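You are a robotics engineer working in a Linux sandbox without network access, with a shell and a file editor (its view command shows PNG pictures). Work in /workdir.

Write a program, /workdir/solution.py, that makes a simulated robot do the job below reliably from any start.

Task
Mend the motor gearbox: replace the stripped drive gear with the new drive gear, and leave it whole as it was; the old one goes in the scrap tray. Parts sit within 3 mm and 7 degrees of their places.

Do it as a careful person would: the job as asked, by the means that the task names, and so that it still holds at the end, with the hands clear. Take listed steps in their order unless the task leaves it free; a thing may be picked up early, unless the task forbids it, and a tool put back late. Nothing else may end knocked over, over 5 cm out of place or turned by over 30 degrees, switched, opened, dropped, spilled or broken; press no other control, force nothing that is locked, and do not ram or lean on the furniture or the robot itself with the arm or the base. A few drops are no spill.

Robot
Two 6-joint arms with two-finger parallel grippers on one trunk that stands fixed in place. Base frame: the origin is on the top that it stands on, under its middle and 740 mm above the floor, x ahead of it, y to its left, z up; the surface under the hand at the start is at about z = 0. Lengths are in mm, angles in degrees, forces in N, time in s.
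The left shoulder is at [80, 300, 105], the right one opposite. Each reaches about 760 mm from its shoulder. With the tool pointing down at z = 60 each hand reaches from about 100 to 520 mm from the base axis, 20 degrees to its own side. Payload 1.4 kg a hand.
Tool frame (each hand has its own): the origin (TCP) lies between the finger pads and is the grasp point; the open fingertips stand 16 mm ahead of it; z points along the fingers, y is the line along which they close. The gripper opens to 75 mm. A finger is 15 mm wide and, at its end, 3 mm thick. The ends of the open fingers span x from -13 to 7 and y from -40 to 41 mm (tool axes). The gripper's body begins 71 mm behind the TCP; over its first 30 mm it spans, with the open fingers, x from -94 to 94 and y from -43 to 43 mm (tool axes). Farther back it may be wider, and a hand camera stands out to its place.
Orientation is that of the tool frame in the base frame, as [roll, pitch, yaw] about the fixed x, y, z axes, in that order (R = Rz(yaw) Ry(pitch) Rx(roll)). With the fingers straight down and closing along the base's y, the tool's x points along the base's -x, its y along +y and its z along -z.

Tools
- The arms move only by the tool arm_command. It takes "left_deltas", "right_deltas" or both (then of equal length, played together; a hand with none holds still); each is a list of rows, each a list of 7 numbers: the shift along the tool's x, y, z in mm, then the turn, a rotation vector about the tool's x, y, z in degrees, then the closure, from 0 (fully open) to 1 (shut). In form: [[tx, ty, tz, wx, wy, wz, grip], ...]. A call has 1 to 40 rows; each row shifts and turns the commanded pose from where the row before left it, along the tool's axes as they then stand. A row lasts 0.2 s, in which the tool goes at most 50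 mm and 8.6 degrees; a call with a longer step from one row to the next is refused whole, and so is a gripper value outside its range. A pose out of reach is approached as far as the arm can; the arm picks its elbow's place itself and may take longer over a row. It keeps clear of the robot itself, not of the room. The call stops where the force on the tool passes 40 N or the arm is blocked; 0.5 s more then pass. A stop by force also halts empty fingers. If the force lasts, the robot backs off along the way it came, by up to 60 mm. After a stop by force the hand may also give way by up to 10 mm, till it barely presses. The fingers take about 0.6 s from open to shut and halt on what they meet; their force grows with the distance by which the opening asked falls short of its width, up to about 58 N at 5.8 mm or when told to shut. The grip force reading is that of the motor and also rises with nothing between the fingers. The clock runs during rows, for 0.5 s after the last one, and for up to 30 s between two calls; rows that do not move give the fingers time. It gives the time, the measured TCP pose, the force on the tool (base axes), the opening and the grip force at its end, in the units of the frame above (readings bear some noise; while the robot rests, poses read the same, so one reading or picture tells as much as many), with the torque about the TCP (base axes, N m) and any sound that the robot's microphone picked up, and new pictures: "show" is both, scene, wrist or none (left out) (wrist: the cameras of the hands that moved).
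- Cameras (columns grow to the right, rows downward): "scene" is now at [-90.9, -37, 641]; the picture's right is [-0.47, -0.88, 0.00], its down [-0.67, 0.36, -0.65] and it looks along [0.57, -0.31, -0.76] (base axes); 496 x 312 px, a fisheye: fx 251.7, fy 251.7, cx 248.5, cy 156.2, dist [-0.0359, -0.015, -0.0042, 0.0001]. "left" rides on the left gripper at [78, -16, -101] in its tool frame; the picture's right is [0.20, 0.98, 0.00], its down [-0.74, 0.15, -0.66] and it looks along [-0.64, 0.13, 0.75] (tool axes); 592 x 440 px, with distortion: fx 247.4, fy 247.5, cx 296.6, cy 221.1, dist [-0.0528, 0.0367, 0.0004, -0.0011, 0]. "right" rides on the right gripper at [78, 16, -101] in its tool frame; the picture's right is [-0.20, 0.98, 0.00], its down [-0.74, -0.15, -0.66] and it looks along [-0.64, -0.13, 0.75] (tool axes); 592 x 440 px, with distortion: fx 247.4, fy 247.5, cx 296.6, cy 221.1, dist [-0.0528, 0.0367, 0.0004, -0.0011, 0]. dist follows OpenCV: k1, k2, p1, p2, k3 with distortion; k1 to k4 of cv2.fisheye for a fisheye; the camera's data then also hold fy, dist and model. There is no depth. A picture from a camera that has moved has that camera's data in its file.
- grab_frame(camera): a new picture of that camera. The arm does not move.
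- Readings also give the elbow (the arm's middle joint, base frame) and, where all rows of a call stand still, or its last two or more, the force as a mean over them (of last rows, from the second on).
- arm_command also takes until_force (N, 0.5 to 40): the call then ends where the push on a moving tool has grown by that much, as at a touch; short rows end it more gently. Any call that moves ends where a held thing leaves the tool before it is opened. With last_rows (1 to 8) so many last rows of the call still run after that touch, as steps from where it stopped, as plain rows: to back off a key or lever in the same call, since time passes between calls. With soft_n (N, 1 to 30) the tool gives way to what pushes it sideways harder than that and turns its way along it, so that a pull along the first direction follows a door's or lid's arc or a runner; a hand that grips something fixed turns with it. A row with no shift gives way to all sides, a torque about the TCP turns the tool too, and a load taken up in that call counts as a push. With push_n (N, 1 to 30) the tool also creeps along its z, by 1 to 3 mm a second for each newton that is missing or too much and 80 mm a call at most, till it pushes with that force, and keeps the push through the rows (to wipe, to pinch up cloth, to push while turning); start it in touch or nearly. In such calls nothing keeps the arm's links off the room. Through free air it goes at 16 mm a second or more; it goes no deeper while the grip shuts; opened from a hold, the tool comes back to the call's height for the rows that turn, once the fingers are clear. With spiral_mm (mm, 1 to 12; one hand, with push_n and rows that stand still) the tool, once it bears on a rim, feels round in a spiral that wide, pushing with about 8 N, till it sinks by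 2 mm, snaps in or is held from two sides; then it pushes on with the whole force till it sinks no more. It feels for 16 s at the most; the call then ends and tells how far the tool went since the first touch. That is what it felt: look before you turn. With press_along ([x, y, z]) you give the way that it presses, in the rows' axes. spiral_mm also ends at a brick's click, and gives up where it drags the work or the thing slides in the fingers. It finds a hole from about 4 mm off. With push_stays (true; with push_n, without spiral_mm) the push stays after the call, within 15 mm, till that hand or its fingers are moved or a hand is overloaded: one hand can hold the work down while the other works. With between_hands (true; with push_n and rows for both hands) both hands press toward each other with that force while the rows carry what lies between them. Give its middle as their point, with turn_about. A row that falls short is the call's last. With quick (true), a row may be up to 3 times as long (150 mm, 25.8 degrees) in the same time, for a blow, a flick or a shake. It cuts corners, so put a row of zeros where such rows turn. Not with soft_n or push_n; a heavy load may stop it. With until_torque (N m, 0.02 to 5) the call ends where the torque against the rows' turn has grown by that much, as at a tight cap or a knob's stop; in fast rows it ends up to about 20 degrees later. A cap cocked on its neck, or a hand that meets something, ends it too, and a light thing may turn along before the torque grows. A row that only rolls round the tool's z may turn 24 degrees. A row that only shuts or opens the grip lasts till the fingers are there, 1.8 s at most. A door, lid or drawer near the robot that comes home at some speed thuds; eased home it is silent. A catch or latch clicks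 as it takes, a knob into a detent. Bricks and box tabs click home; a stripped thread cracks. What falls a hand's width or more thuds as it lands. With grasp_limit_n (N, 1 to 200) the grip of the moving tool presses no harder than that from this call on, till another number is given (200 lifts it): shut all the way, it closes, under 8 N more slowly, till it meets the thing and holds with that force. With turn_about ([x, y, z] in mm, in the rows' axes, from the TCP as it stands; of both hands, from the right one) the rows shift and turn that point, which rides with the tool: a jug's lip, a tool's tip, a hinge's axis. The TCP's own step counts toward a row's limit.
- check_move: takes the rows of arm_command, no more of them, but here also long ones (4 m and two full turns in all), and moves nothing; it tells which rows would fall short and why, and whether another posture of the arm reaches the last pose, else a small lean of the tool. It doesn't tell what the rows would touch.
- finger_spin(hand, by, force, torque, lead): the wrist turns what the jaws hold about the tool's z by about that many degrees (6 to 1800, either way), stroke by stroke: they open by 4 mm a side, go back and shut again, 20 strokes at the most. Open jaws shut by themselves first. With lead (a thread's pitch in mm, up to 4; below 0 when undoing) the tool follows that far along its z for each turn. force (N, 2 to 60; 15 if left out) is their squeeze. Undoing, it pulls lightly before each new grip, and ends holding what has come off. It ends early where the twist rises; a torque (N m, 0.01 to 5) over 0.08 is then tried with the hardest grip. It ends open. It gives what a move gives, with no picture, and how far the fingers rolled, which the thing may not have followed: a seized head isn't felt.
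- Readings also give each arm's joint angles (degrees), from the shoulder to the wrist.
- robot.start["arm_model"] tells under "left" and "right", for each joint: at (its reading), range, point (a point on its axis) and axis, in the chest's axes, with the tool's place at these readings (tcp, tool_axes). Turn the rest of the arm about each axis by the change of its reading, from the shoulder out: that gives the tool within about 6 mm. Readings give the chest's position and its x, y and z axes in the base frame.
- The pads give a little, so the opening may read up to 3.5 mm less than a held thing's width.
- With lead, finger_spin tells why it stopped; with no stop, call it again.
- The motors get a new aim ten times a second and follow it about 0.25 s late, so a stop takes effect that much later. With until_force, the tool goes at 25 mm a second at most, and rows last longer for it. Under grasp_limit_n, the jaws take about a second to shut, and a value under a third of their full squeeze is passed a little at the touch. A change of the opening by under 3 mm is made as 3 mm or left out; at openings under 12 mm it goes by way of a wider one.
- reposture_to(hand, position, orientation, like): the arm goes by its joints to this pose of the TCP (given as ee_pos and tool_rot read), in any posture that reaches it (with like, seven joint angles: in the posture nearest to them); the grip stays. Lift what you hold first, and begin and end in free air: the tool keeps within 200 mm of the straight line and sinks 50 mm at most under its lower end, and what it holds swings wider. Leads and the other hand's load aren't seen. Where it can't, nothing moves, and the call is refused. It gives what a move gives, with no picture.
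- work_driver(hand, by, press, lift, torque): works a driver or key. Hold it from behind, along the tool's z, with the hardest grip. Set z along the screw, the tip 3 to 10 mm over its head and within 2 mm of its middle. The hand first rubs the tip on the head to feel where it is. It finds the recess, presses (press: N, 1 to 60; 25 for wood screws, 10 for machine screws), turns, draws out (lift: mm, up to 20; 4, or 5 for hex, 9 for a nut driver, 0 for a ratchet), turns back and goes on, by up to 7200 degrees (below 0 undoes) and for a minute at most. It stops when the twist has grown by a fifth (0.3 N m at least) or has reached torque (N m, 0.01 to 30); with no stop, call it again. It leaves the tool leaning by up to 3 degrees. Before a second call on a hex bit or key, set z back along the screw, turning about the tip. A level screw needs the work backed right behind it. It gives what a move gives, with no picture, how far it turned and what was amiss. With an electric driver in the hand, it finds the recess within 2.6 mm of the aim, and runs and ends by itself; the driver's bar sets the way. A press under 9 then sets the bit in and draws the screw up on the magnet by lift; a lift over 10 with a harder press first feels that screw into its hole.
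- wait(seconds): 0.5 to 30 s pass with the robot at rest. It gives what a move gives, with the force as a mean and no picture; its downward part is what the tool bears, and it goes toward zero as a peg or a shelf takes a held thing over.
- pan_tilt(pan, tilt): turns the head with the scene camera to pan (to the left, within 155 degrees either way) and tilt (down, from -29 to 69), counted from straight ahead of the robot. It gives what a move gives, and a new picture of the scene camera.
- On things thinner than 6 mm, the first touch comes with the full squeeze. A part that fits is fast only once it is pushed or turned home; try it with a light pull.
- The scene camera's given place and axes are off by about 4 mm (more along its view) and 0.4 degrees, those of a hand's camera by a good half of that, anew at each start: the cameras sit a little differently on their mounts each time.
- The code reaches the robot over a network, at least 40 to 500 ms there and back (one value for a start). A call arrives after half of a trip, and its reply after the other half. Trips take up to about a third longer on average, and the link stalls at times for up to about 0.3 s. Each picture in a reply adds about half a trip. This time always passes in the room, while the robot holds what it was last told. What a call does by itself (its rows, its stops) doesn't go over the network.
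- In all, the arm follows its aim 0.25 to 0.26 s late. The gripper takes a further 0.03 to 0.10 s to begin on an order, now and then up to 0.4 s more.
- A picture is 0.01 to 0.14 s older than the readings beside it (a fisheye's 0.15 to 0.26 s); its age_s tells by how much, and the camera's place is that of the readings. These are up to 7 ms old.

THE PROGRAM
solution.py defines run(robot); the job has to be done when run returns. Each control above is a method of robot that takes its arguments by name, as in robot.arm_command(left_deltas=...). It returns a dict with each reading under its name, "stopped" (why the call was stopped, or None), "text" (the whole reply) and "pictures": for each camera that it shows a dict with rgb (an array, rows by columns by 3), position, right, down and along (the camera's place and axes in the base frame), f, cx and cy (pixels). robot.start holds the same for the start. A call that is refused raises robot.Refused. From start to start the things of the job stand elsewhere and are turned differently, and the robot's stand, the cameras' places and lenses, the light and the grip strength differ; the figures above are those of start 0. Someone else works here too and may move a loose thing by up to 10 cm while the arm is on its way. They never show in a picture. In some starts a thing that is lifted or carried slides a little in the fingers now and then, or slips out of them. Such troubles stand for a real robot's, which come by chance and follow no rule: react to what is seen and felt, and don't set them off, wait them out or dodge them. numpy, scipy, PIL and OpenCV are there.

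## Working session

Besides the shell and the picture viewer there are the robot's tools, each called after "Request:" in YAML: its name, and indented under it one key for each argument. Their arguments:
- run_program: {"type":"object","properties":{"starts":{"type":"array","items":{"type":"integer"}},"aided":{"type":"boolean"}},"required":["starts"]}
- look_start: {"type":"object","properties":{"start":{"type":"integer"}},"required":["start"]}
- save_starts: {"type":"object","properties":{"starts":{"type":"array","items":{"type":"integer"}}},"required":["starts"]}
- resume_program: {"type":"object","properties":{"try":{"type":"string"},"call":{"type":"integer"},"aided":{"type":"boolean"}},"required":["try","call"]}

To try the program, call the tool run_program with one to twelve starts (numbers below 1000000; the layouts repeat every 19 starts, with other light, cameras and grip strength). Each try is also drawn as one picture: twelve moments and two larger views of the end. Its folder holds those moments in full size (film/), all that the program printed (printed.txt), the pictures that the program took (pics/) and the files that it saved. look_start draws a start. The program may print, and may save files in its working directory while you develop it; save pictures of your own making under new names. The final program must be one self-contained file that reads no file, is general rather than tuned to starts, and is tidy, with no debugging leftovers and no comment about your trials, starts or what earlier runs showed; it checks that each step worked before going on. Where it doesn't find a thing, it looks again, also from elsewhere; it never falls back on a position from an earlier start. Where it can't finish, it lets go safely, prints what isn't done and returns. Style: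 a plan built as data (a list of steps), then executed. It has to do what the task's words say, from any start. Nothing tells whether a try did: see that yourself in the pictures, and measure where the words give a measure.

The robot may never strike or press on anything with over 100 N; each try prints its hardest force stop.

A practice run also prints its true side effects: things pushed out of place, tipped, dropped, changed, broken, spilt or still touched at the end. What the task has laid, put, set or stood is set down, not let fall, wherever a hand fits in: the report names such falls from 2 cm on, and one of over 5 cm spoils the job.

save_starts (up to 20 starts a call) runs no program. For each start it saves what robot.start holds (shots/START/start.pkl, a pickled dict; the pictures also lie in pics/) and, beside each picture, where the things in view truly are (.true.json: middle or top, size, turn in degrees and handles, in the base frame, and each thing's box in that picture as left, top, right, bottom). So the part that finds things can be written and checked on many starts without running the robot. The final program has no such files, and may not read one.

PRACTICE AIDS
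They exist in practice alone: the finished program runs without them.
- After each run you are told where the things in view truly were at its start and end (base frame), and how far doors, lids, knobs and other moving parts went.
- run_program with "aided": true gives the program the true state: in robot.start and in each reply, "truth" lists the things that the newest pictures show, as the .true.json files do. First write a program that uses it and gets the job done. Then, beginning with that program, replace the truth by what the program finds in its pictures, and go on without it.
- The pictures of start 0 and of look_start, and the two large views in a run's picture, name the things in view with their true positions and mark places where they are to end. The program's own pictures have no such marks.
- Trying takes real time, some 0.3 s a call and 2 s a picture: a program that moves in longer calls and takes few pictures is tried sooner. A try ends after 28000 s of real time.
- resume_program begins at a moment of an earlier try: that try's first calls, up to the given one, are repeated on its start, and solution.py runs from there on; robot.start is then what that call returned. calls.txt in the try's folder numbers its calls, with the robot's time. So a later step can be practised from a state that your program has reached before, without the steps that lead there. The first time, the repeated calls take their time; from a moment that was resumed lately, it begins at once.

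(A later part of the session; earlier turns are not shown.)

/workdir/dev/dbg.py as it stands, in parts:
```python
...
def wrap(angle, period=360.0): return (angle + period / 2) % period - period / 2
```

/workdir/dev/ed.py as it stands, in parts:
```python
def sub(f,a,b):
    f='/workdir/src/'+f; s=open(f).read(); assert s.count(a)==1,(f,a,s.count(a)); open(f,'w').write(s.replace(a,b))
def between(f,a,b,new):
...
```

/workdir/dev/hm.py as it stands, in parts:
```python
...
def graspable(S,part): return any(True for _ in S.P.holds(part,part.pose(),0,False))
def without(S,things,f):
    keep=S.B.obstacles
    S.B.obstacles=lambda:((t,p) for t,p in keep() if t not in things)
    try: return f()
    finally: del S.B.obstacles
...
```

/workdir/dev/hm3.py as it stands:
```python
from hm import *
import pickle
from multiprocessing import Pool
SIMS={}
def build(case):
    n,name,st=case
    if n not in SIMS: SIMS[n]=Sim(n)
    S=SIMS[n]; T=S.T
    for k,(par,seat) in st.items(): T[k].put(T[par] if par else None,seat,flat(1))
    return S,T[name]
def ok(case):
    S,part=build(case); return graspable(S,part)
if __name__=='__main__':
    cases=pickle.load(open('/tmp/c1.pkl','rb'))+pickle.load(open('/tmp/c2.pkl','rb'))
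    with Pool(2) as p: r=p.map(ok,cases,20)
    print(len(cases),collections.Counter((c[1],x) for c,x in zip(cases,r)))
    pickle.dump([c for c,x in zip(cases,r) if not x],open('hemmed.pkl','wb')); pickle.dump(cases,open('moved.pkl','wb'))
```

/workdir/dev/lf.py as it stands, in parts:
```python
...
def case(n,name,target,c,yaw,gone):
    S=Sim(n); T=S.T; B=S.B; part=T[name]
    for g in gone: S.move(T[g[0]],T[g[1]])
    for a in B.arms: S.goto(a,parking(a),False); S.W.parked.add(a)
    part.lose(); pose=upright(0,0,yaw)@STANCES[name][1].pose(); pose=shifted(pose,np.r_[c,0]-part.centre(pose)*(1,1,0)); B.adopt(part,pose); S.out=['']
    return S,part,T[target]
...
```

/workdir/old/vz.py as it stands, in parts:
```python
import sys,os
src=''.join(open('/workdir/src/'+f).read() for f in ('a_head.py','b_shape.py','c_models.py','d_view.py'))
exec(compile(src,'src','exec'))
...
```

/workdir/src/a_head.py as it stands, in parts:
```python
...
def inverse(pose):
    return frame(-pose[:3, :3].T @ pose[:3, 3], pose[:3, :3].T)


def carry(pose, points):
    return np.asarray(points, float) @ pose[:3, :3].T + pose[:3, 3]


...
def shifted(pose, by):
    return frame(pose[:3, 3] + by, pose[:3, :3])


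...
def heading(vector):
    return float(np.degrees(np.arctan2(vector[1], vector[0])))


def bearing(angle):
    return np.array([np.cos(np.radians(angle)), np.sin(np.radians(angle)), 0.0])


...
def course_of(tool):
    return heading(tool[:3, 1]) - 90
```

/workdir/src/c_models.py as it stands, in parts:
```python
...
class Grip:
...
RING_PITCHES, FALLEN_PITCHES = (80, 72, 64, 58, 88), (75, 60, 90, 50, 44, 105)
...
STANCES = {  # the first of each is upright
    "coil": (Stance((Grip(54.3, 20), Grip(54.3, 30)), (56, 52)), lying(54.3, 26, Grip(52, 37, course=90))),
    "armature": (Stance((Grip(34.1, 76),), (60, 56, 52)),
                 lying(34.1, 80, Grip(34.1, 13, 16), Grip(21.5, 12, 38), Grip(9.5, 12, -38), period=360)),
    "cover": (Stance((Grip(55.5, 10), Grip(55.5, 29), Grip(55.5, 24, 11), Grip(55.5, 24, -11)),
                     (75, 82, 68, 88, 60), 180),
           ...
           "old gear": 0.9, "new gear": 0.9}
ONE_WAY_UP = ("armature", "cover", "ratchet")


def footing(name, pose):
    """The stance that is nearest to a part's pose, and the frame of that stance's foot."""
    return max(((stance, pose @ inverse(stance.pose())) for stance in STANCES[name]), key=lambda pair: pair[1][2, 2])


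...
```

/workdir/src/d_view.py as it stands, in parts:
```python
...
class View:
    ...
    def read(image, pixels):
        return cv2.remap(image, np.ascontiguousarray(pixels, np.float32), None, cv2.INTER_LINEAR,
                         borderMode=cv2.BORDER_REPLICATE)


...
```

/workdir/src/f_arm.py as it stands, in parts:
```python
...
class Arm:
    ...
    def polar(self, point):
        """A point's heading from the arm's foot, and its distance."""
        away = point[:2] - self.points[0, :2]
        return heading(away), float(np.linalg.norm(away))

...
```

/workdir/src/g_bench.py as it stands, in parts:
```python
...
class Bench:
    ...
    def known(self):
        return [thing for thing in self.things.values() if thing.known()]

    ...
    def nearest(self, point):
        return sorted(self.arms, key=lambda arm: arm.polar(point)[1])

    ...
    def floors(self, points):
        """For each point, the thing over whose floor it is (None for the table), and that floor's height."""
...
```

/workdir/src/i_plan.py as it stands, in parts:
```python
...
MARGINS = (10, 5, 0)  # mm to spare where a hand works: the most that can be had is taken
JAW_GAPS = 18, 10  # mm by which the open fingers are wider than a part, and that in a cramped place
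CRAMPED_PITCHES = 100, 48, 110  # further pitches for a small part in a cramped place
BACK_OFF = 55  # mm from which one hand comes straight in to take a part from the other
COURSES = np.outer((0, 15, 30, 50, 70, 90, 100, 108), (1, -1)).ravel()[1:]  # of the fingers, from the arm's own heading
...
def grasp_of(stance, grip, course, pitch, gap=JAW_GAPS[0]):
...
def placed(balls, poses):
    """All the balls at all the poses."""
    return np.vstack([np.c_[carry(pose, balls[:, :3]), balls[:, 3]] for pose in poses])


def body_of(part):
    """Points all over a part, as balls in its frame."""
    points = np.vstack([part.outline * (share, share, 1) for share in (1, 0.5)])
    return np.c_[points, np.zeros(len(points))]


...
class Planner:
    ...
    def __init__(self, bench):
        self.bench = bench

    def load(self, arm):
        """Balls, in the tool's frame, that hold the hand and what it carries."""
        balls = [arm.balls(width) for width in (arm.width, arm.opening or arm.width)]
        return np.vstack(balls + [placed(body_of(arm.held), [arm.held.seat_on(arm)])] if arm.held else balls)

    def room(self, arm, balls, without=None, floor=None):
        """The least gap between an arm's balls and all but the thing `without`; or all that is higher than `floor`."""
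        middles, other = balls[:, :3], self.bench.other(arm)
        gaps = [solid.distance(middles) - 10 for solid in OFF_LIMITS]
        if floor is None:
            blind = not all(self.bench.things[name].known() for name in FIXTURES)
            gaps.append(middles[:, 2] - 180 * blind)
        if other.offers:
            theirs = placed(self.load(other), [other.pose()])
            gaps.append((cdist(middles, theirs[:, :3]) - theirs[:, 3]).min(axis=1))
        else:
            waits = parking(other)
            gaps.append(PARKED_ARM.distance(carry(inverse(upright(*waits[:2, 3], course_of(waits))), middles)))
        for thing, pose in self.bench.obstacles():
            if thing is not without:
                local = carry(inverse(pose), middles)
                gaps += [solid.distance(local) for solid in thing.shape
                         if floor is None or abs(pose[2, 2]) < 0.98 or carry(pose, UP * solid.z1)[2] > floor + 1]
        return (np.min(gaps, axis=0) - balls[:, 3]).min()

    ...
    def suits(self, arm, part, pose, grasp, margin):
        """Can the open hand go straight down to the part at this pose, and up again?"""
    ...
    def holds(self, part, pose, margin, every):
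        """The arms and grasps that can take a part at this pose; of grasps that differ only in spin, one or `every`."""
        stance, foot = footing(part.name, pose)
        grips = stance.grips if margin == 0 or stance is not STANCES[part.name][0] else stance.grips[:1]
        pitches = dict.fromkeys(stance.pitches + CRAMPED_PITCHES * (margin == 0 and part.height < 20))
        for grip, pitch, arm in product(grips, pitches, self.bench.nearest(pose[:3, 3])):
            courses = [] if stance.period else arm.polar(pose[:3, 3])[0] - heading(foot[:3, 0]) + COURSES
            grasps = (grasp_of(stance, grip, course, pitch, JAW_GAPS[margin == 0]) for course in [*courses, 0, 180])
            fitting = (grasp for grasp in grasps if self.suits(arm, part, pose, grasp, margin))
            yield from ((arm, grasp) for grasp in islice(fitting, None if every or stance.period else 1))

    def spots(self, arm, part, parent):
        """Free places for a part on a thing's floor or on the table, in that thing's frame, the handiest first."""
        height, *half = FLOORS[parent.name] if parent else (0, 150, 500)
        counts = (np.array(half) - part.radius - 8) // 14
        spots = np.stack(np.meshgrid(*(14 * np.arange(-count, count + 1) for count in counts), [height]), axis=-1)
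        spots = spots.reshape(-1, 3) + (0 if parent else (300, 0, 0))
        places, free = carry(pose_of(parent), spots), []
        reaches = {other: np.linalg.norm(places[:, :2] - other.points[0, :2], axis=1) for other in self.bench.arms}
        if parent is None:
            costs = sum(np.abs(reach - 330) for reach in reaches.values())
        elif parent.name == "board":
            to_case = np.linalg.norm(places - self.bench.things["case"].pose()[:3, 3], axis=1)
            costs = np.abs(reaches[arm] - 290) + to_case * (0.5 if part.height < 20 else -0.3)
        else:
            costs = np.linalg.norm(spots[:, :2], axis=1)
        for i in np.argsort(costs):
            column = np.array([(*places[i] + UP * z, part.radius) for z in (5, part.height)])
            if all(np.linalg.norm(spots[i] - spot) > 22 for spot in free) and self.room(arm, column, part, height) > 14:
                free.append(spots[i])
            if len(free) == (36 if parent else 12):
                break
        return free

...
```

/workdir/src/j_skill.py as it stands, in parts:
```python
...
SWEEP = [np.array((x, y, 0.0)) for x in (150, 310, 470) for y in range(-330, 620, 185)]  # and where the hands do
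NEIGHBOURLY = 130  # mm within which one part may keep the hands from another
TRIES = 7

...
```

```bash
cd /workdir/dev; cat > hm4.py <<'EOF'
from hm3 import *
def fam(S,part,grips,pitches,courses):
    pose=part.pose(); st,foot=footing(part.name,pose); arm=S.B.arms[0]
    for grip,pitch,c in product(grips,pitches,courses):
        cc=c if st.period else arm.polar(pose[:3,3])[0]-heading(foot[:3,0])+c
        if S.P.suits(arm,part,pose,grasp_of(st,grip,cc,pitch,10),0): return (grip.toe,grip.along,grip.course,pitch,int(c))
def one(case):
    S,part=build(case); T=S.T; st=STANCES[part.name][0]; arm=S.B.arms[0]
    loose=[t for t in S.B.known() if t.name in STANCES and t is not part and t.parent is T['board']]
    if part.name=='cover':
        fs=[lambda:fam(S,part,st.grips,(52,44,38),(0,180)), lambda:fam(S,part,st.grips,(100,110),(0,180)),
            lambda:fam(S,part,[Grip(62,29,0,c) for c in (15,-15)],(75,60,48,38,100),(0,180))]
    else:
        fs=[lambda:fam(S,part,st.grips[-1:],(42,38),COURSES), lambda:fam(S,part,st.grips[-1:],(120,),COURSES),lambda:fam(S,part,st.grips[-1:],(48,58,72,88,100),(-40,40,-60,60,-80,80,-7,7,22,-22))]
    r=[f() for f in fs]
    w=without(S,loose,lambda:graspable(S,part) or any(f() for f in fs))
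    return '%2d %-8s %s reach %d %s  alone:%s'%(case[0],part.name,carry(inverse(T['board'].pose()),part.pose()[:3,3]).round()[:2],arm.polar(part.pose()[:3,3])[1],r,w)
if __name__=='__main__':
    with Pool(2) as p:
        for l in sorted(p.map(one,pickle.load(open('hemmed.pkl','rb')),4),key=lambda l:l[3:10]): print(l)
EOF
export OMP_NUM_THREADS=1; time PYTHONPATH=.:$PYTHONPATH timeout 570 python hm4.py
```

```text
 1 bearing  [47. 31.] reach 289 [None, None, None]  alone:True
 1 bearing  [53. 41.] reach 299 [None, None, None]  alone:True
 1 bearing  [36. 34.] reach 291 [None, None, None]  alone:True
 4 bearing  [38. 29.] reach 318 [None, None, None]  alone:True
 4 bearing  [42. 27.] reach 315 [None, None, None]  alone:True
 4 bearing  [32. 16.] reach 306 [(4.699999999999999, 0.0, 0.0, 42, -50), None, None]  alone:True
 4 bearing  [33. 13.] reach 303 [None, None, None]  alone:True
 4 bearing  [46. 41.] reach 328 [None, None, None]  alone:True
 7 bearing  [-20.  89.] reach 358 [None, None, None]  alone:False
 8 bearing  [42. 88.] reach 345 [None, None, None]  alone:False
10 bearing  [29. 25.] reach 271 [None, None, None]  alone:True
10 bearing  [25. 27.] reach 275 [None, None, None]  alone:True
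10 bearing  [24. 30.] reach 278 [None, None, None]  alone:True
10 bearing  [27. 27.] reach 274 [None, None, None]  alone:True
10 bearing  [27. 27.] reach 274 [None, None, None]  alone:True
11 bearing  [42. 42.] reach 248 [None, (4.699999999999999, 0.0, 0.0, 120, -50), None]  alone:True
13 bearing  [44. 59.] reach 275 [None, (4.699999999999999, 0.0, 0.0, 120, -50), None]  alone:True
15 bearing  [-55.  60.] reach 303 [None, None, None]  alone:True
16 bearing  [-12.  30.] reach 310 [None, None, None]  alone:True
 0 cover    [77. 23.] reach 207 [None, None, None]  alone:False
 0 cover    [ 80. -21.] reach 163 [None, (10, 0.0, 0.0, 100, 0), (29, 0, 15, 100, 0)]  alone:True
 0 cover    [46. -4.] reach 188 [None, None, (29, 0, -15, 60, 0)]  alone:True
 0 cover    [-43.  58.] reach 284 [None, None, None]  alone:True
 0 cover    [50. -8.] reach 183 [None, None, None]  alone:False
 0 cover    [63. -5.] reach 182 [None, None, None]  alone:False
 0 cover    [44. 11.] reach 203 [(10, 0.0, 0.0, 44, 0), (10, 0.0, 0.0, 110, 180), (29, 0, -15, 38, 0)]  alone:True
 0 cover    [64. 11.] reach 198 [None, None, (29, 0, -15, 48, 0)]  alone:True
 0 cover    [58.  9.] reach 197 [None, None, None]  alone:False
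 0 cover    [64. -7.] reach 180 [None, None, (29, 0, -15, 75, 0)]  alone:True
 0 cover    [ 46. -20.] reach 174 [None, None, (29, 0, -15, 75, 0)]  alone:True
 0 cover    [53. 26.] reach 215 [(10, 0.0, 0.0, 38, 0), None, None]  alone:True
 1 cover    [10.  2.] reach 260 [(10, 0.0, 0.0, 44, 0), (29, 0.0, 0.0, 110, 180), (29, 0, 15, 60, 0)]  alone:True
 1 cover    [59. 50.] reach 309 [None, (24, 11, 0.0, 100, 0), (29, 0, -15, 100, 0)]  alone:True
 1 cover    [29.  8.] reach 265 [(10, 0.0, 0.0, 44, 0), None, (29, 0, 15, 48, 0)]  alone:True
 2 cover    [ 7. -1.] reach 221 [(29, 0.0, 0.0, 44, 0), (10, 0.0, 0.0, 100, 180), (29, 0, 15, 48, 0)]  alone:True
 3 cover    [ 39. -11.] reach 203 [None, None, (29, 0, -15, 60, 0)]  alone:True
 3 cover    [64. 23.] reach 228 [None, None, (29, 0, -15, 48, 0)]  alone:True
 3 cover    [61. -1.] reach 206 [None, None, (29, 0, 15, 75, 0)]  alone:True
 3 cover    [48.  9.] reach 219 [None, None, None]  alone:False
 3 cover    [-50.  51.] reach 299 [None, None, (29, 0, -15, 38, 0)]  alone:True
 3 cover    [65.  9.] reach 215 [None, None, (29, 0, 15, 60, 0)]  alone:True
 3 cover    [70. 39.] reach 243 [(29, 0.0, 0.0, 52, 0), None, (29, 0, -15, 38, 0)]  alone:True
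 3 cover    [ 63. -22.] reach 186 [None, None, (29, 0, 15, 75, 0)]  alone:True
 3 cover    [45. -5.] reach 207 [None, None, None]  alone:False
 3 cover    [46. 11.] reach 222 [None, None, (29, 0, -15, 48, 0)]  alone:True
 3 cover    [ 68. -27.] reach 179 [None, None, (29, 0, -15, 100, 0)]  alone:True
 4 cover    [58. 45.] reach 331 [(24, -11, 0.0, 44, 0), None, (29, 0, 15, 38, 0)]  alone:True
 4 cover    [31.  4.] reach 295 [(10, 0.0, 0.0, 44, 0), None, (29, 0, 15, 48, 0)]  alone:True
 4 cover    [67. 47.] reach 332 [None, (24, 11, 0.0, 100, 0), (29, 0, 15, 38, 0)]  alone:True
 4 cover    [33. 12.] reach 302 [(10, 0.0, 0.0, 44, 0), None, (29, 0, 15, 60, 0)]  alone:True
 5 cover    [63. -7.] reach 201 [None, None, None]  alone:False
 5 cover    [63. 49.] reach 252 [(29, 0.0, 0.0, 44, 0), None, (29, 0, 15, 48, 0)]  alone:True
 5 cover    [ 63. -36.] reach 176 [None, None, (29, 0, -15, 75, 0)]  alone:True
 5 cover    [62.  2.] reach 209 [None, None, (29, 0, -15, 60, 0)]  alone:True
 5 cover    [68.  4.] reach 209 [None, None, None]  alone:False
 5 cover    [53. -3.] reach 209 [None, None, (29, 0, -15, 60, 0)]  alone:True
 5 cover    [ 85. -20.] reach 180 [None, None, None]  alone:False
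 5 cover    [65. 48.] reach 250 [(29, 0.0, 0.0, 44, 0), None, (29, 0, 15, 48, 0)]  alone:True
 5 cover    [64. -5.] reach 203 [None, None, (29, 0, 15, 75, 0)]  alone:True
 6 cover    [66. 58.] reach 307 [(29, 0.0, 0.0, 38, 0), None, (29, 0, 15, 48, 0)]  alone:True
 6 cover    [69. 58.] reach 307 [(10, 0.0, 0.0, 44, 0), None, (29, 0, 15, 48, 0)]  alone:True
 6 cover    [68. 36.] reach 286 [(10, 0.0, 0.0, 44, 0), None, (29, 0, 15, 48, 0)]  alone:True
 7 cover    [24.  2.] reach 270 [None, (10, 0.0, 0.0, 110, 0), (29, 0, 15, 38, 0)]  alone:True
 7 cover    [25.  0.] reach 268 [(10, 0.0, 0.0, 44, 0), (10, 0.0, 0.0, 100, 180), (29, 0, 15, 48, 0)]  alone:True
 7 cover    [31. 13.] reach 281 [None, (24, 11, 0.0, 100, 0), (29, 0, -15, 100, 0)]  alone:True
 7 cover    [33. 12.] reach 281 [(29, 0.0, 0.0, 38, 0), (29, 0.0, 0.0, 110, 180), (29, 0, 15, 38, 0)]  alone:True
 8 cover    [67. 63.] reach 315 [(10, 0.0, 0.0, 44, 0), None, (29, 0, 15, 60, 0)]  alone:True
 8 cover    [65. 62.] reach 314 [(10, 0.0, 0.0, 38, 0), None, (29, 0, 15, 48, 0)]  alone:True
 8 cover    [-21.  12.] reach 295 [None, None, None]  alone:True
 9 cover    [ 72. -20.] reach 187 [None, None, None]  alone:False
 9 cover    [81.  9.] reach 212 [None, None, (29, 0, -15, 75, 0)]  alone:True
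 9 cover    [ 72. -23.] reach 184 [None, None, None]  alone:False
 9 cover    [ 38. -13.] reach 208 [None, None, (29, 0, 15, 75, 0)]  alone:True
 9 cover    [-40.  33.] reach 288 [None, None, (29, 0, -15, 48, 0)]  alone:True
 9 cover    [-42.  42.] reach 297 [None, None, None]  alone:False
 9 cover    [ 46. -21.] reach 197 [None, None, (29, 0, 15, 75, 0)]  alone:True
 9 cover    [68. 41.] reach 247 [(29, 0.0, 0.0, 52, 0), None, (29, 0, 15, 48, 0)]  alone:True
 9 cover    [-50.  35.] reach 296 [None, None, None]  alone:True
 9 cover    [80. -8.] reach 196 [None, None, (29, 0, -15, 100, 0)]  alone:True
 9 cover    [44.  4.] reach 220 [None, None, None]  alone:False
 9 cover    [-53.  53.] reach 312 [None, (24, 11, 0.0, 100, 0), (29, 0, 15, 100, 0)]  alone:True
10 cover    [68. 63.] reach 279 [(10, 0.0, 0.0, 44, 0), None, (29, 0, 15, 60, 0)]  alone:True
11 cover    [-21. -11.] reach 217 [None, None, (29, 0, 15, 60, 0)]  alone:True
11 cover    [-21.   5.] reach 232 [(10, 0.0, 0.0, 44, 0), None, (29, 0, 15, 38, 0)]  alone:True
12 cover    [-17.  12.] reach 250 [(10, 0.0, 0.0, 44, 180), None, (29, 0, 15, 48, 180)]  alone:True
12 cover    [75. 45.] reach 274 [(10, 0.0, 0.0, 44, 180), None, (29, 0, 15, 48, 180)]  alone:True
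12 cover    [-5.  3.] reach 239 [(10, 0.0, 0.0, 44, 180), None, (29, 0, 15, 48, 180)]  alone:True
12 cover    [-27.   4.] reach 246 [(10, 0.0, 0.0, 52, 180), None, (29, 0, 15, 48, 180)]  alone:True
12 cover    [-28.  18.] reach 260 [(24, 11, 0.0, 38, 180), None, (29, 0, -15, 38, 180)]  alone:True
13 cover    [ 26. -24.] reach 216 [None, None, (29, 0, 15, 60, 0)]  alone:True
13 cover    [ 59. -31.] reach 190 [None, None, (29, 0, 15, 75, 0)]  alone:True
13 cover    [-10.   7.] reach 264 [(10, 0.0, 0.0, 44, 0), None, (29, 0, 15, 38, 0)]  alone:True
13 cover    [ 24. -16.] reach 223 [None, None, (29, 0, 15, 60, 0)]  alone:True
14 cover    [-30.   5.] reach 252 [(10, 0.0, 0.0, 44, 0), None, (29, 0, 15, 38, 0)]  alone:True
14 cover    [-8.  2.] reach 239 [(24, 11, 0.0, 44, 0), None, (29, 0, 15, 48, 0)]  alone:True
14 cover    [-16.  12.] reach 251 [(29, 0.0, 0.0, 38, 0), None, (29, 0, -15, 48, 0)]  alone:True
15 cover    [34. -7.] reach 236 [(29, 0.0, 0.0, 52, 0), (10, 0.0, 0.0, 100, 0), (29, 0, 15, 48, 0)]  alone:True
15 cover    [26. 10.] reach 251 [(24, -11, 0.0, 38, 0), (24, 11, 0.0, 110, 0), (29, 0, 15, 38, 0)]  alone:True
15 cover    [25. -1.] reach 240 [(10, 0.0, 0.0, 44, 0), (10, 0.0, 0.0, 100, 180), (29, 0, 15, 48, 0)]  alone:True
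16 cover    [62. 61.] reach 296 [None, (24, 11, 0.0, 100, 0), (29, 0, -15, 100, 0)]  alone:True
16 cover    [38. -7.] reach 249 [None, None, None]  alone:True
16 cover    [ 37. -15.] reach 243 [(24, -11, 0.0, 44, 0), None, None]  alone:True
17 cover    [11.  5.] reach 233 [(10, 0.0, 0.0, 44, 0), None, (29, 0, 15, 38, 0)]  alone:True
 0 ratchet  [ 70. -54.] reach 133 [None, None, None]  alone:False
 0 ratchet  [ 65. -45.] reach 144 [None, None, None]  alone:False
 0 ratchet  [ 74. -41.] reach 145 [None, None, None]  alone:False
 2 ratchet  [27. 15.] reach 236 [(4.0, 0.0, 0.0, 42, -30), None, None]  alone:True
 4 ratchet  [ 4. 18.] reach 315 [None, None, None]  alone:True
 4 ratchet  [-10.  17.] reach 318 [None, None, (4.0, 0.0, 0.0, 48, -60)]  alone:True
 4 ratchet  [-12.   6.] reach 309 [None, None, None]  alone:True
10 ratchet  [19. 23.] reach 277 [None, None, None]  alone:True
10 ratchet  [11. 21.] reach 281 [None, None, None]  alone:True
10 ratchet  [19. 19.] reach 273 [None, None, None]  alone:True
11 ratchet  [42. 85.] reach 291 [None, None, (4.0, 0.0, 0.0, 100, -7)]  alone:True
15 ratchet  [-46.  41.] reach 284 [None, None, None]  alone:True
15 ratchet  [-32.  30.] reach 271 [(4.0, 0.0, 0.0, 42, 0), None, (4.0, 0.0, 0.0, 48, -22)]  alone:True
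15 ratchet  [-63. -94.] reach 156 [None, None, None]  alone:False
15 ratchet  [-41.  40.] reach 282 [(4.0, 0.0, 0.0, 42, 0), None, None]  alone:True
15 ratchet  [-49.  42.] reach 284 [None, None, None]  alone:True
16 ratchet  [17. 26.] reach 288 [None, None, None]  alone:True
16 ratchet  [18. 13.] reach 277 [None, None, None]  alone:True
18 ratchet  [14. 21.] reach 333 [None, None, None]  alone:True
18 ratchet  [23. 24.] reach 331 [None, None, None]  alone:True
 0 spacer   [-74. -21.] reach 243 [(3.7, 0.0, 0.0, 42, -50), None, None]  alone:True
 0 spacer   [-18.  90.] reach 300 [None, None, None]  alone:False
 0 spacer   [-68. -18.] reach 240 [None, None, None]  alone:True
 0 spacer   [-55.  16.] reach 257 [None, None, None]  alone:True
 0 spacer   [-60.  -3.] reach 245 [None, None, None]  alone:True
 1 spacer   [   1. -104.] reach 155 [None, None, None]  alone:False
 2 spacer   [ -65. -105.] reach 152 [None, None, None]  alone:False
 2 spacer   [-55. -99.] reach 151 [None, None, None]  alone:False
 3 spacer   [18. 92.] reach 307 [None, None, None]  alone:False
 5 spacer   [-52. -42.] reach 252 [(3.7, 0.0, 0.0, 42, -50), None, (3.7, 0.0, 0.0, 48, -40)]  alone:True
 5 spacer   [-48. -33.] reach 254 [None, None, None]  alone:True
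 5 spacer   [-28.  92.] reach 332 [None, None, None]  alone:True
 7 spacer   [32. 36.] reach 304 [None, None, None]  alone:True
 7 spacer   [30. 31.] reach 299 [None, None, None]  alone:True
 8 spacer   [-40.   3.] reach 296 [None, None, None]  alone:True
11 spacer   [ 1. 30.] reach 246 [(3.7, 0.0, 0.0, 42, -50), None, None]  alone:True
11 spacer   [-49.  43.] reach 278 [(3.7, 0.0, 0.0, 42, -15), None, (3.7, 0.0, 0.0, 48, -7)]  alone:True
11 spacer   [13. 32.] reach 245 [None, None, None]  alone:True
13 spacer   [ 64. -82.] reach 148 [None, None, None]  alone:False
15 spacer   [38. 39.] reach 281 [None, None, None]  alone:True
15 spacer   [24. 31.] reach 272 [None, None, None]  alone:True
15 spacer   [39. 45.] reach 288 [None, None, None]  alone:True
15 spacer   [27. 19.] reach 260 [None, None, None]  alone:True
15 spacer   [32. 27.] reach 269 [None, None, None]  alone:True
15 spacer   [40. 42.] reach 285 [None, None, None]  alone:True
16 spacer   [ 5. 19.] reach 290 [None, None, None]  alone:True
16 spacer   [-16.  29.] reach 311 [None, None, None]  alone:True
16 spacer   [ 3. 19.] reach 292 [None, None, None]  alone:True
real	1m17.847s
user	2m29.815s
sys	0m0.227s
```

```bash
cd /workdir/dev; cat ed.py; cat > /tmp/e.py <<'EOF'
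import sys; sys.path.insert(0,'/workdir/dev')
import re
def sub(f,a,b):
    p='/workdir/src/'+f; s=open(p).read(); assert s.count(a)==1,(f,a,s.count(a)); open(p,'w').write(s.replace(a,b))
sub('i_plan.py','''CRAMPED_PITCHES = 100, 48, 110  # further pitches for a small part in a cramped place
''','''CRAMPED_PITCHES = 100, 48, 110  # further pitches for a part in a cramped place
NEIGHBOURLY = 150  # mm within which one part may keep the hands from another
DRAGS = [length * bearing(angle) for length in (35, 60, 85) for angle in range(0, 360, 20)]
''')
sub('j_skill.py','''NEIGHBOURLY = 130  # mm within which one part may keep the hands from another
''','')
sub('i_plan.py','''        self.bench = bench

    def load''','''        self.bench = bench
        self.overlooked = ()  # parts that are thought away

    def load''')
sub('i_plan.py','''            if thing is not without:
''','''            if thing is not without and thing not in self.overlooked:
''')
sub('i_plan.py','''        pitches = dict.fromkeys(stance.pitches + CRAMPED_PITCHES * (margin == 0 and part.height < 20))
''','''        pitches = dict.fromkeys(stance.pitches + CRAMPED_PITCHES * (margin == 0 and part.name not in HEAVY))
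''')
sub('c_models.py','''ONE_WAY_UP = ("armature", "cover", "ratchet")
''','''HEAVY = ("coil", "armature")
ONE_WAY_UP = ("armature", "cover", "ratchet")
''')
sub('i_plan.py','''    def spots(self, arm, part, parent):
''','''    def drags(self, part):
        """The ways to draw a part, by the shut fingertips on its top, to where it can be gripped."""
        pose, arm = part.pose(), self.bench.nearest(part.pose()[:3, 3])[0]
        (stance, foot), heights = footing(part.name, pose), carry(pose, part.outline)[:, 2]
        courses = arm.polar(pose[:3, 3])[0] - heading(foot[:3, 0]) + COURSES
        touches = [grasp_of(stance, Grip(0, heights.max() - foot[2, 3]), course, pitch, 0)
                   for pitch, course in product(FALLEN_PITCHES, courses)]
        touches = [touch for touch in touches if self.suits(arm, part, pose, touch, 0)]
        for shift in DRAGS if touches else ():
            way = [shifted(pose, share * shift) for share in (1, 0.75, 0.5, 0.25)]
            if (np.ptp(self.bench.floors(np.array([foot[:3, 3], foot[:3, 3] + 1.2 * shift]))[1]) == 0
                    and self.room(arm, placed(body_of(part), way), part, heights.min()) > 0):
                fitting = (touch for touch in touches if all(self.suits(arm, part, at, touch, 0) for at in way))
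                for touch in islice(fitting, 1):
                    if any(self.holds(part, way[0], MARGINS[1], False)):
                        yield "drag", arm, part, touch, shift

    def spots(self, arm, part, parent):
''')
EOF
python /tmp/e.py; cat > hm5.py <<'EOF'
from hm3 import *
def one(case):
    S,part=build(case); T=S.T; arm=S.B.arms[0]; P=S.P
    loose=[t for t in S.B.known() if t.name in STANCES and t is not part and t.parent is T['board']]
    def dr():
        d=next(P.drags(part),None)
        return d and (int(np.linalg.norm(d[4])),int(wrap(heading(d[4])-course_of(part.pose()@d[3].tool))),int(np.degrees(np.arccos(-(d[3].tool[2,0])*-1))))
    t0=time.time(); g=graspable(S,part); d=None if g else dr(); t1=time.time()-t0
    P.overlooked=loose; g2=g or graspable(S,part); d2=None if g2 or d else dr(); P.overlooked=()
    k='grip' if g else 'drag|room' if d and g2 else 'drag' if d else 'room' if g2 else 'room+drag' if d2 else 'NONE'
    return k,'%2d %-8s %s reach %d %s %s %.0fs'%(case[0],part.name,carry(inverse(T['board'].pose()),part.pose()[:3,3]).round()[:2],arm.polar(part.pose()[:3,3])[1],k,d or d2,t1),part.name
if __name__=='__main__':
    with Pool(2) as p: r=p.map(one,pickle.load(open(sys.argv[1],'rb')),4)
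    for k,l,_ in sorted(r):
        if k not in('grip',): print(l)
    print(sorted(collections.Counter((n=='cover',k) for k,l,n in r).items()))
EOF
export OMP_NUM_THREADS=1; time PYTHONPATH=.:$PYTHONPATH timeout 570 python hm5.py hemmed.pkl
```

```text
def sub(f,a,b):
    f='/workdir/src/'+f; s=open(f).read(); assert s.count(a)==1,(f,a,s.count(a)); open(f,'w').write(s.replace(a,b))
def between(f,a,b,new):
    f='/workdir/src/'+f; s=open(f).read(); assert s.count(a)==1,(f,a,s.count(a)); i=s.index(a); j=s.index(b,i+1) if b else len(s); open(f,'w').write(s[:i]+new+s[j:])
 0 ratchet  [ 65. -45.] reach 144 NONE None 2s
 0 ratchet  [ 70. -54.] reach 133 NONE None 2s
 0 ratchet  [ 74. -41.] reach 145 NONE None 2s
 1 spacer   [   1. -104.] reach 155 NONE None 2s
 2 spacer   [ -65. -105.] reach 152 NONE None 0s
 2 spacer   [-55. -99.] reach 151 NONE None 2s
 3 spacer   [18. 92.] reach 307 NONE None 3s
13 spacer   [ 64. -82.] reach 148 NONE None 2s
15 ratchet  [-63. -94.] reach 156 NONE None 1s
 0 cover    [ 46. -20.] reach 174 drag (35, 26, 105) 2s
 0 cover    [-43.  58.] reach 284 drag (85, -164, 105) 2s
 0 cover    [46. -4.] reach 188 drag (35, 28, 105) 2s
 0 cover    [50. -8.] reach 183 drag (60, -110, 105) 4s
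 0 cover    [58.  9.] reach 197 drag (59, -111, 105) 5s
 0 cover    [63. -5.] reach 182 drag (60, 33, 105) 4s
 0 cover    [64. -7.] reach 180 drag (35, -86, 105) 3s
 0 cover    [64. 11.] reach 198 drag (35, -110, 105) 3s
 0 cover    [77. 23.] reach 207 drag (35, -125, 105) 3s
 0 spacer   [-18.  90.] reach 300 drag (60, 103, 75) 2s
 3 cover    [ 39. -11.] reach 203 drag (35, 39, 105) 1s
 3 cover    [ 63. -22.] reach 186 drag (59, -129, 105) 4s
 3 cover    [ 68. -27.] reach 179 drag (35, -88, 105) 3s
 3 cover    [45. -5.] reach 207 drag (60, 61, 105) 4s
 3 cover    [48.  9.] reach 219 drag (59, 129, 105) 3s
 3 cover    [61. -1.] reach 206 drag (60, -133, 105) 4s
 3 cover    [64. 23.] reach 228 drag (35, -151, 105) 3s
 3 cover    [65.  9.] reach 215 drag (60, -131, 105) 5s
 3 cover    [70. 39.] reach 243 drag (35, -153, 105) 3s
 4 cover    [58. 45.] reach 331 drag (35, -128, 105) 2s
 5 cover    [ 63. -36.] reach 176 drag (35, -6, 105) 2s
 5 cover    [ 85. -20.] reach 180 drag (60, -78, 105) 4s
 5 cover    [53. -3.] reach 209 drag (35, 15, 105) 1s
 5 cover    [62.  2.] reach 209 drag (35, 38, 105) 2s
 5 cover    [63. -7.] reach 201 drag (60, -127, 105) 4s
 5 cover    [63. 49.] reach 252 drag (35, -126, 105) 2s
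 5 cover    [64. -5.] reach 203 drag (59, -106, 105) 5s
 5 cover    [65. 48.] reach 250 drag (35, -126, 105) 3s
 5 cover    [68.  4.] reach 209 drag (60, 40, 105) 5s
 6 cover    [66. 58.] reach 307 drag (35, -140, 105) 3s
 7 bearing  [-20.  89.] reach 358 drag (35, 126, 75) 3s
 8 bearing  [42. 88.] reach 345 drag (35, 158, 130) 5s
 9 cover    [ 38. -13.] reach 208 drag (85, -96, 105) 4s
 9 cover    [ 46. -21.] reach 197 drag (85, -96, 105) 4s
 9 cover    [ 72. -20.] reach 187 drag (60, -103, 105) 4s
 9 cover    [ 72. -23.] reach 184 drag (60, -104, 105) 3s
 9 cover    [-42.  42.] reach 297 drag (60, 29, 105) 2s
 9 cover    [44.  4.] reach 220 drag (35, 31, 105) 2s
 9 cover    [80. -8.] reach 196 drag (35, -105, 105) 3s
 9 cover    [81.  9.] reach 212 drag (35, -143, 105) 3s
11 cover    [-21. -11.] reach 217 drag (35, 93, 105) 2s
11 ratchet  [42. 85.] reach 291 drag (35, -176, 136) 8s
13 cover    [ 24. -16.] reach 223 drag (35, -106, 105) 3s
13 cover    [ 26. -24.] reach 216 drag (35, -97, 105) 3s
13 cover    [ 59. -31.] reach 190 drag (35, -41, 105) 2s
14 cover    [-16.  12.] reach 251 drag (35, 135, 105) 2s
 0 spacer   [-60.  -3.] reach 245 drag|room (59, 164, 130) 4s
 0 spacer   [-68. -18.] reach 240 drag|room (35, 100, 130) 2s
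 0 spacer   [-74. -21.] reach 243 drag|room (35, -58, 90) 2s
 1 bearing  [36. 34.] reach 291 drag|room (59, 140, 136) 7s
 1 bearing  [53. 41.] reach 299 drag|room (35, -21, 75) 5s
 2 ratchet  [27. 15.] reach 236 drag|room (35, 79, 130) 6s
 4 bearing  [32. 16.] reach 306 drag|room (35, 156, 130) 3s
 4 bearing  [33. 13.] reach 303 drag|room (35, 156, 130) 3s
 4 bearing  [38. 29.] reach 318 drag|room (35, -162, 136) 5s
 4 bearing  [46. 41.] reach 328 drag|room (60, -20, 75) 5s
 4 ratchet  [ 4. 18.] reach 315 drag|room (35, 126, 130) 5s
 4 ratchet  [-10.  17.] reach 318 drag|room (35, 159, 130) 2s
 4 ratchet  [-12.   6.] reach 309 drag|room (35, 157, 130) 5s
 5 spacer   [-28.  92.] reach 332 drag|room (35, 31, 75) 3s
 5 spacer   [-52. -42.] reach 252 drag|room (35, 74, 130) 3s
 7 spacer   [30. 31.] reach 299 drag|room (35, -164, 136) 4s
 7 spacer   [32. 36.] reach 304 drag|room (59, 155, 136) 6s
 8 cover    [-21.  12.] reach 295 drag|room (35, -146, 105) 2s
 8 spacer   [-40.   3.] reach 296 drag|room (35, 154, 119) 5s
 9 cover    [-40.  33.] reach 288 drag|room (60, 28, 105) 2s
 9 cover    [-50.  35.] reach 296 drag|room (35, 7, 105) 1s
10 bearing  [25. 27.] reach 275 drag|room (35, 165, 136) 3s
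10 bearing  [27. 27.] reach 274 drag|room (60, -153, 136) 4s
10 bearing  [27. 27.] reach 274 drag|room (60, -153, 136) 4s
10 bearing  [29. 25.] reach 271 drag|room (35, -173, 136) 2s
10 ratchet  [11. 21.] reach 281 drag|room (35, 168, 136) 2s
10 ratchet  [19. 19.] reach 273 drag|room (59, 149, 130) 4s
10 ratchet  [19. 23.] reach 277 drag|room (35, 164, 130) 3s
11 bearing  [42. 42.] reach 248 drag|room (35, -38, 75) 5s
11 spacer   [ 1. 30.] reach 246 drag|room (35, 152, 136) 6s
11 spacer   [-49.  43.] reach 278 drag|room (35, -6, 75) 3s
11 spacer   [13. 32.] reach 245 drag|room (59, 36, 75) 5s
12 cover    [-28.  18.] reach 260 drag|room (35, 146, 105) 2s
13 bearing  [44. 59.] reach 275 drag|room (35, -53, 75) 5s
15 bearing  [-55.  60.] reach 303 drag|room (35, 36, 75) 6s
15 ratchet  [-32.  30.] reach 271 drag|room (35, 120, 130) 7s
15 ratchet  [-41.  40.] reach 282 drag|room (35, 153, 130) 5s
15 ratchet  [-46.  41.] reach 284 drag|room (35, 137, 130) 5s
15 ratchet  [-49.  42.] reach 284 drag|room (35, -142, 130) 5s
15 spacer   [24. 31.] reach 272 drag|room (85, 112, 136) 11s
15 spacer   [27. 19.] reach 260 drag|room (35, 113, 130) 7s
15 spacer   [32. 27.] reach 269 drag|room (35, 148, 136) 7s
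15 spacer   [39. 45.] reach 288 drag|room (60, 4, 75) 6s
16 cover    [38. -7.] reach 249 drag|room (35, 177, 105) 2s
16 ratchet  [18. 13.] reach 277 drag|room (35, 171, 130) 3s
16 spacer   [ 5. 19.] reach 290 drag|room (35, 155, 130) 3s
18 ratchet  [14. 21.] reach 333 drag|room (60, 170, 136) 5s
18 ratchet  [23. 24.] reach 331 drag|room (35, 172, 136) 3s
 0 spacer   [-55.  16.] reach 257 room None 3s
 1 bearing  [47. 31.] reach 289 room None 4s
 4 bearing  [42. 27.] reach 315 room None 2s
 5 spacer   [-48. -33.] reach 254 room None 5s
10 bearing  [24. 30.] reach 278 room None 2s
15 spacer   [38. 39.] reach 281 room None 4s
15 spacer   [40. 42.] reach 285 room None 4s
16 bearing  [-12.  30.] reach 310 room None 2s
16 ratchet  [17. 26.] reach 288 room None 3s
16 spacer   [ 3. 19.] reach 292 room None 5s
16 spacer   [-16.  29.] reach 311 room None 3s
 3 cover    [-50.  51.] reach 299 room+drag (35, 43, 105) 2s
[((False, 'NONE'), 9), ((False, 'drag'), 4), ((False, 'drag|room'), 43), ((False, 'room'), 11), ((True, 'drag'), 42), ((True, 'drag|room'), 5), ((True, 'grip'), 36), ((True, 'room+drag'), 1)]
real	4m15.682s
user	8m14.576s
sys	0m0.493s
```

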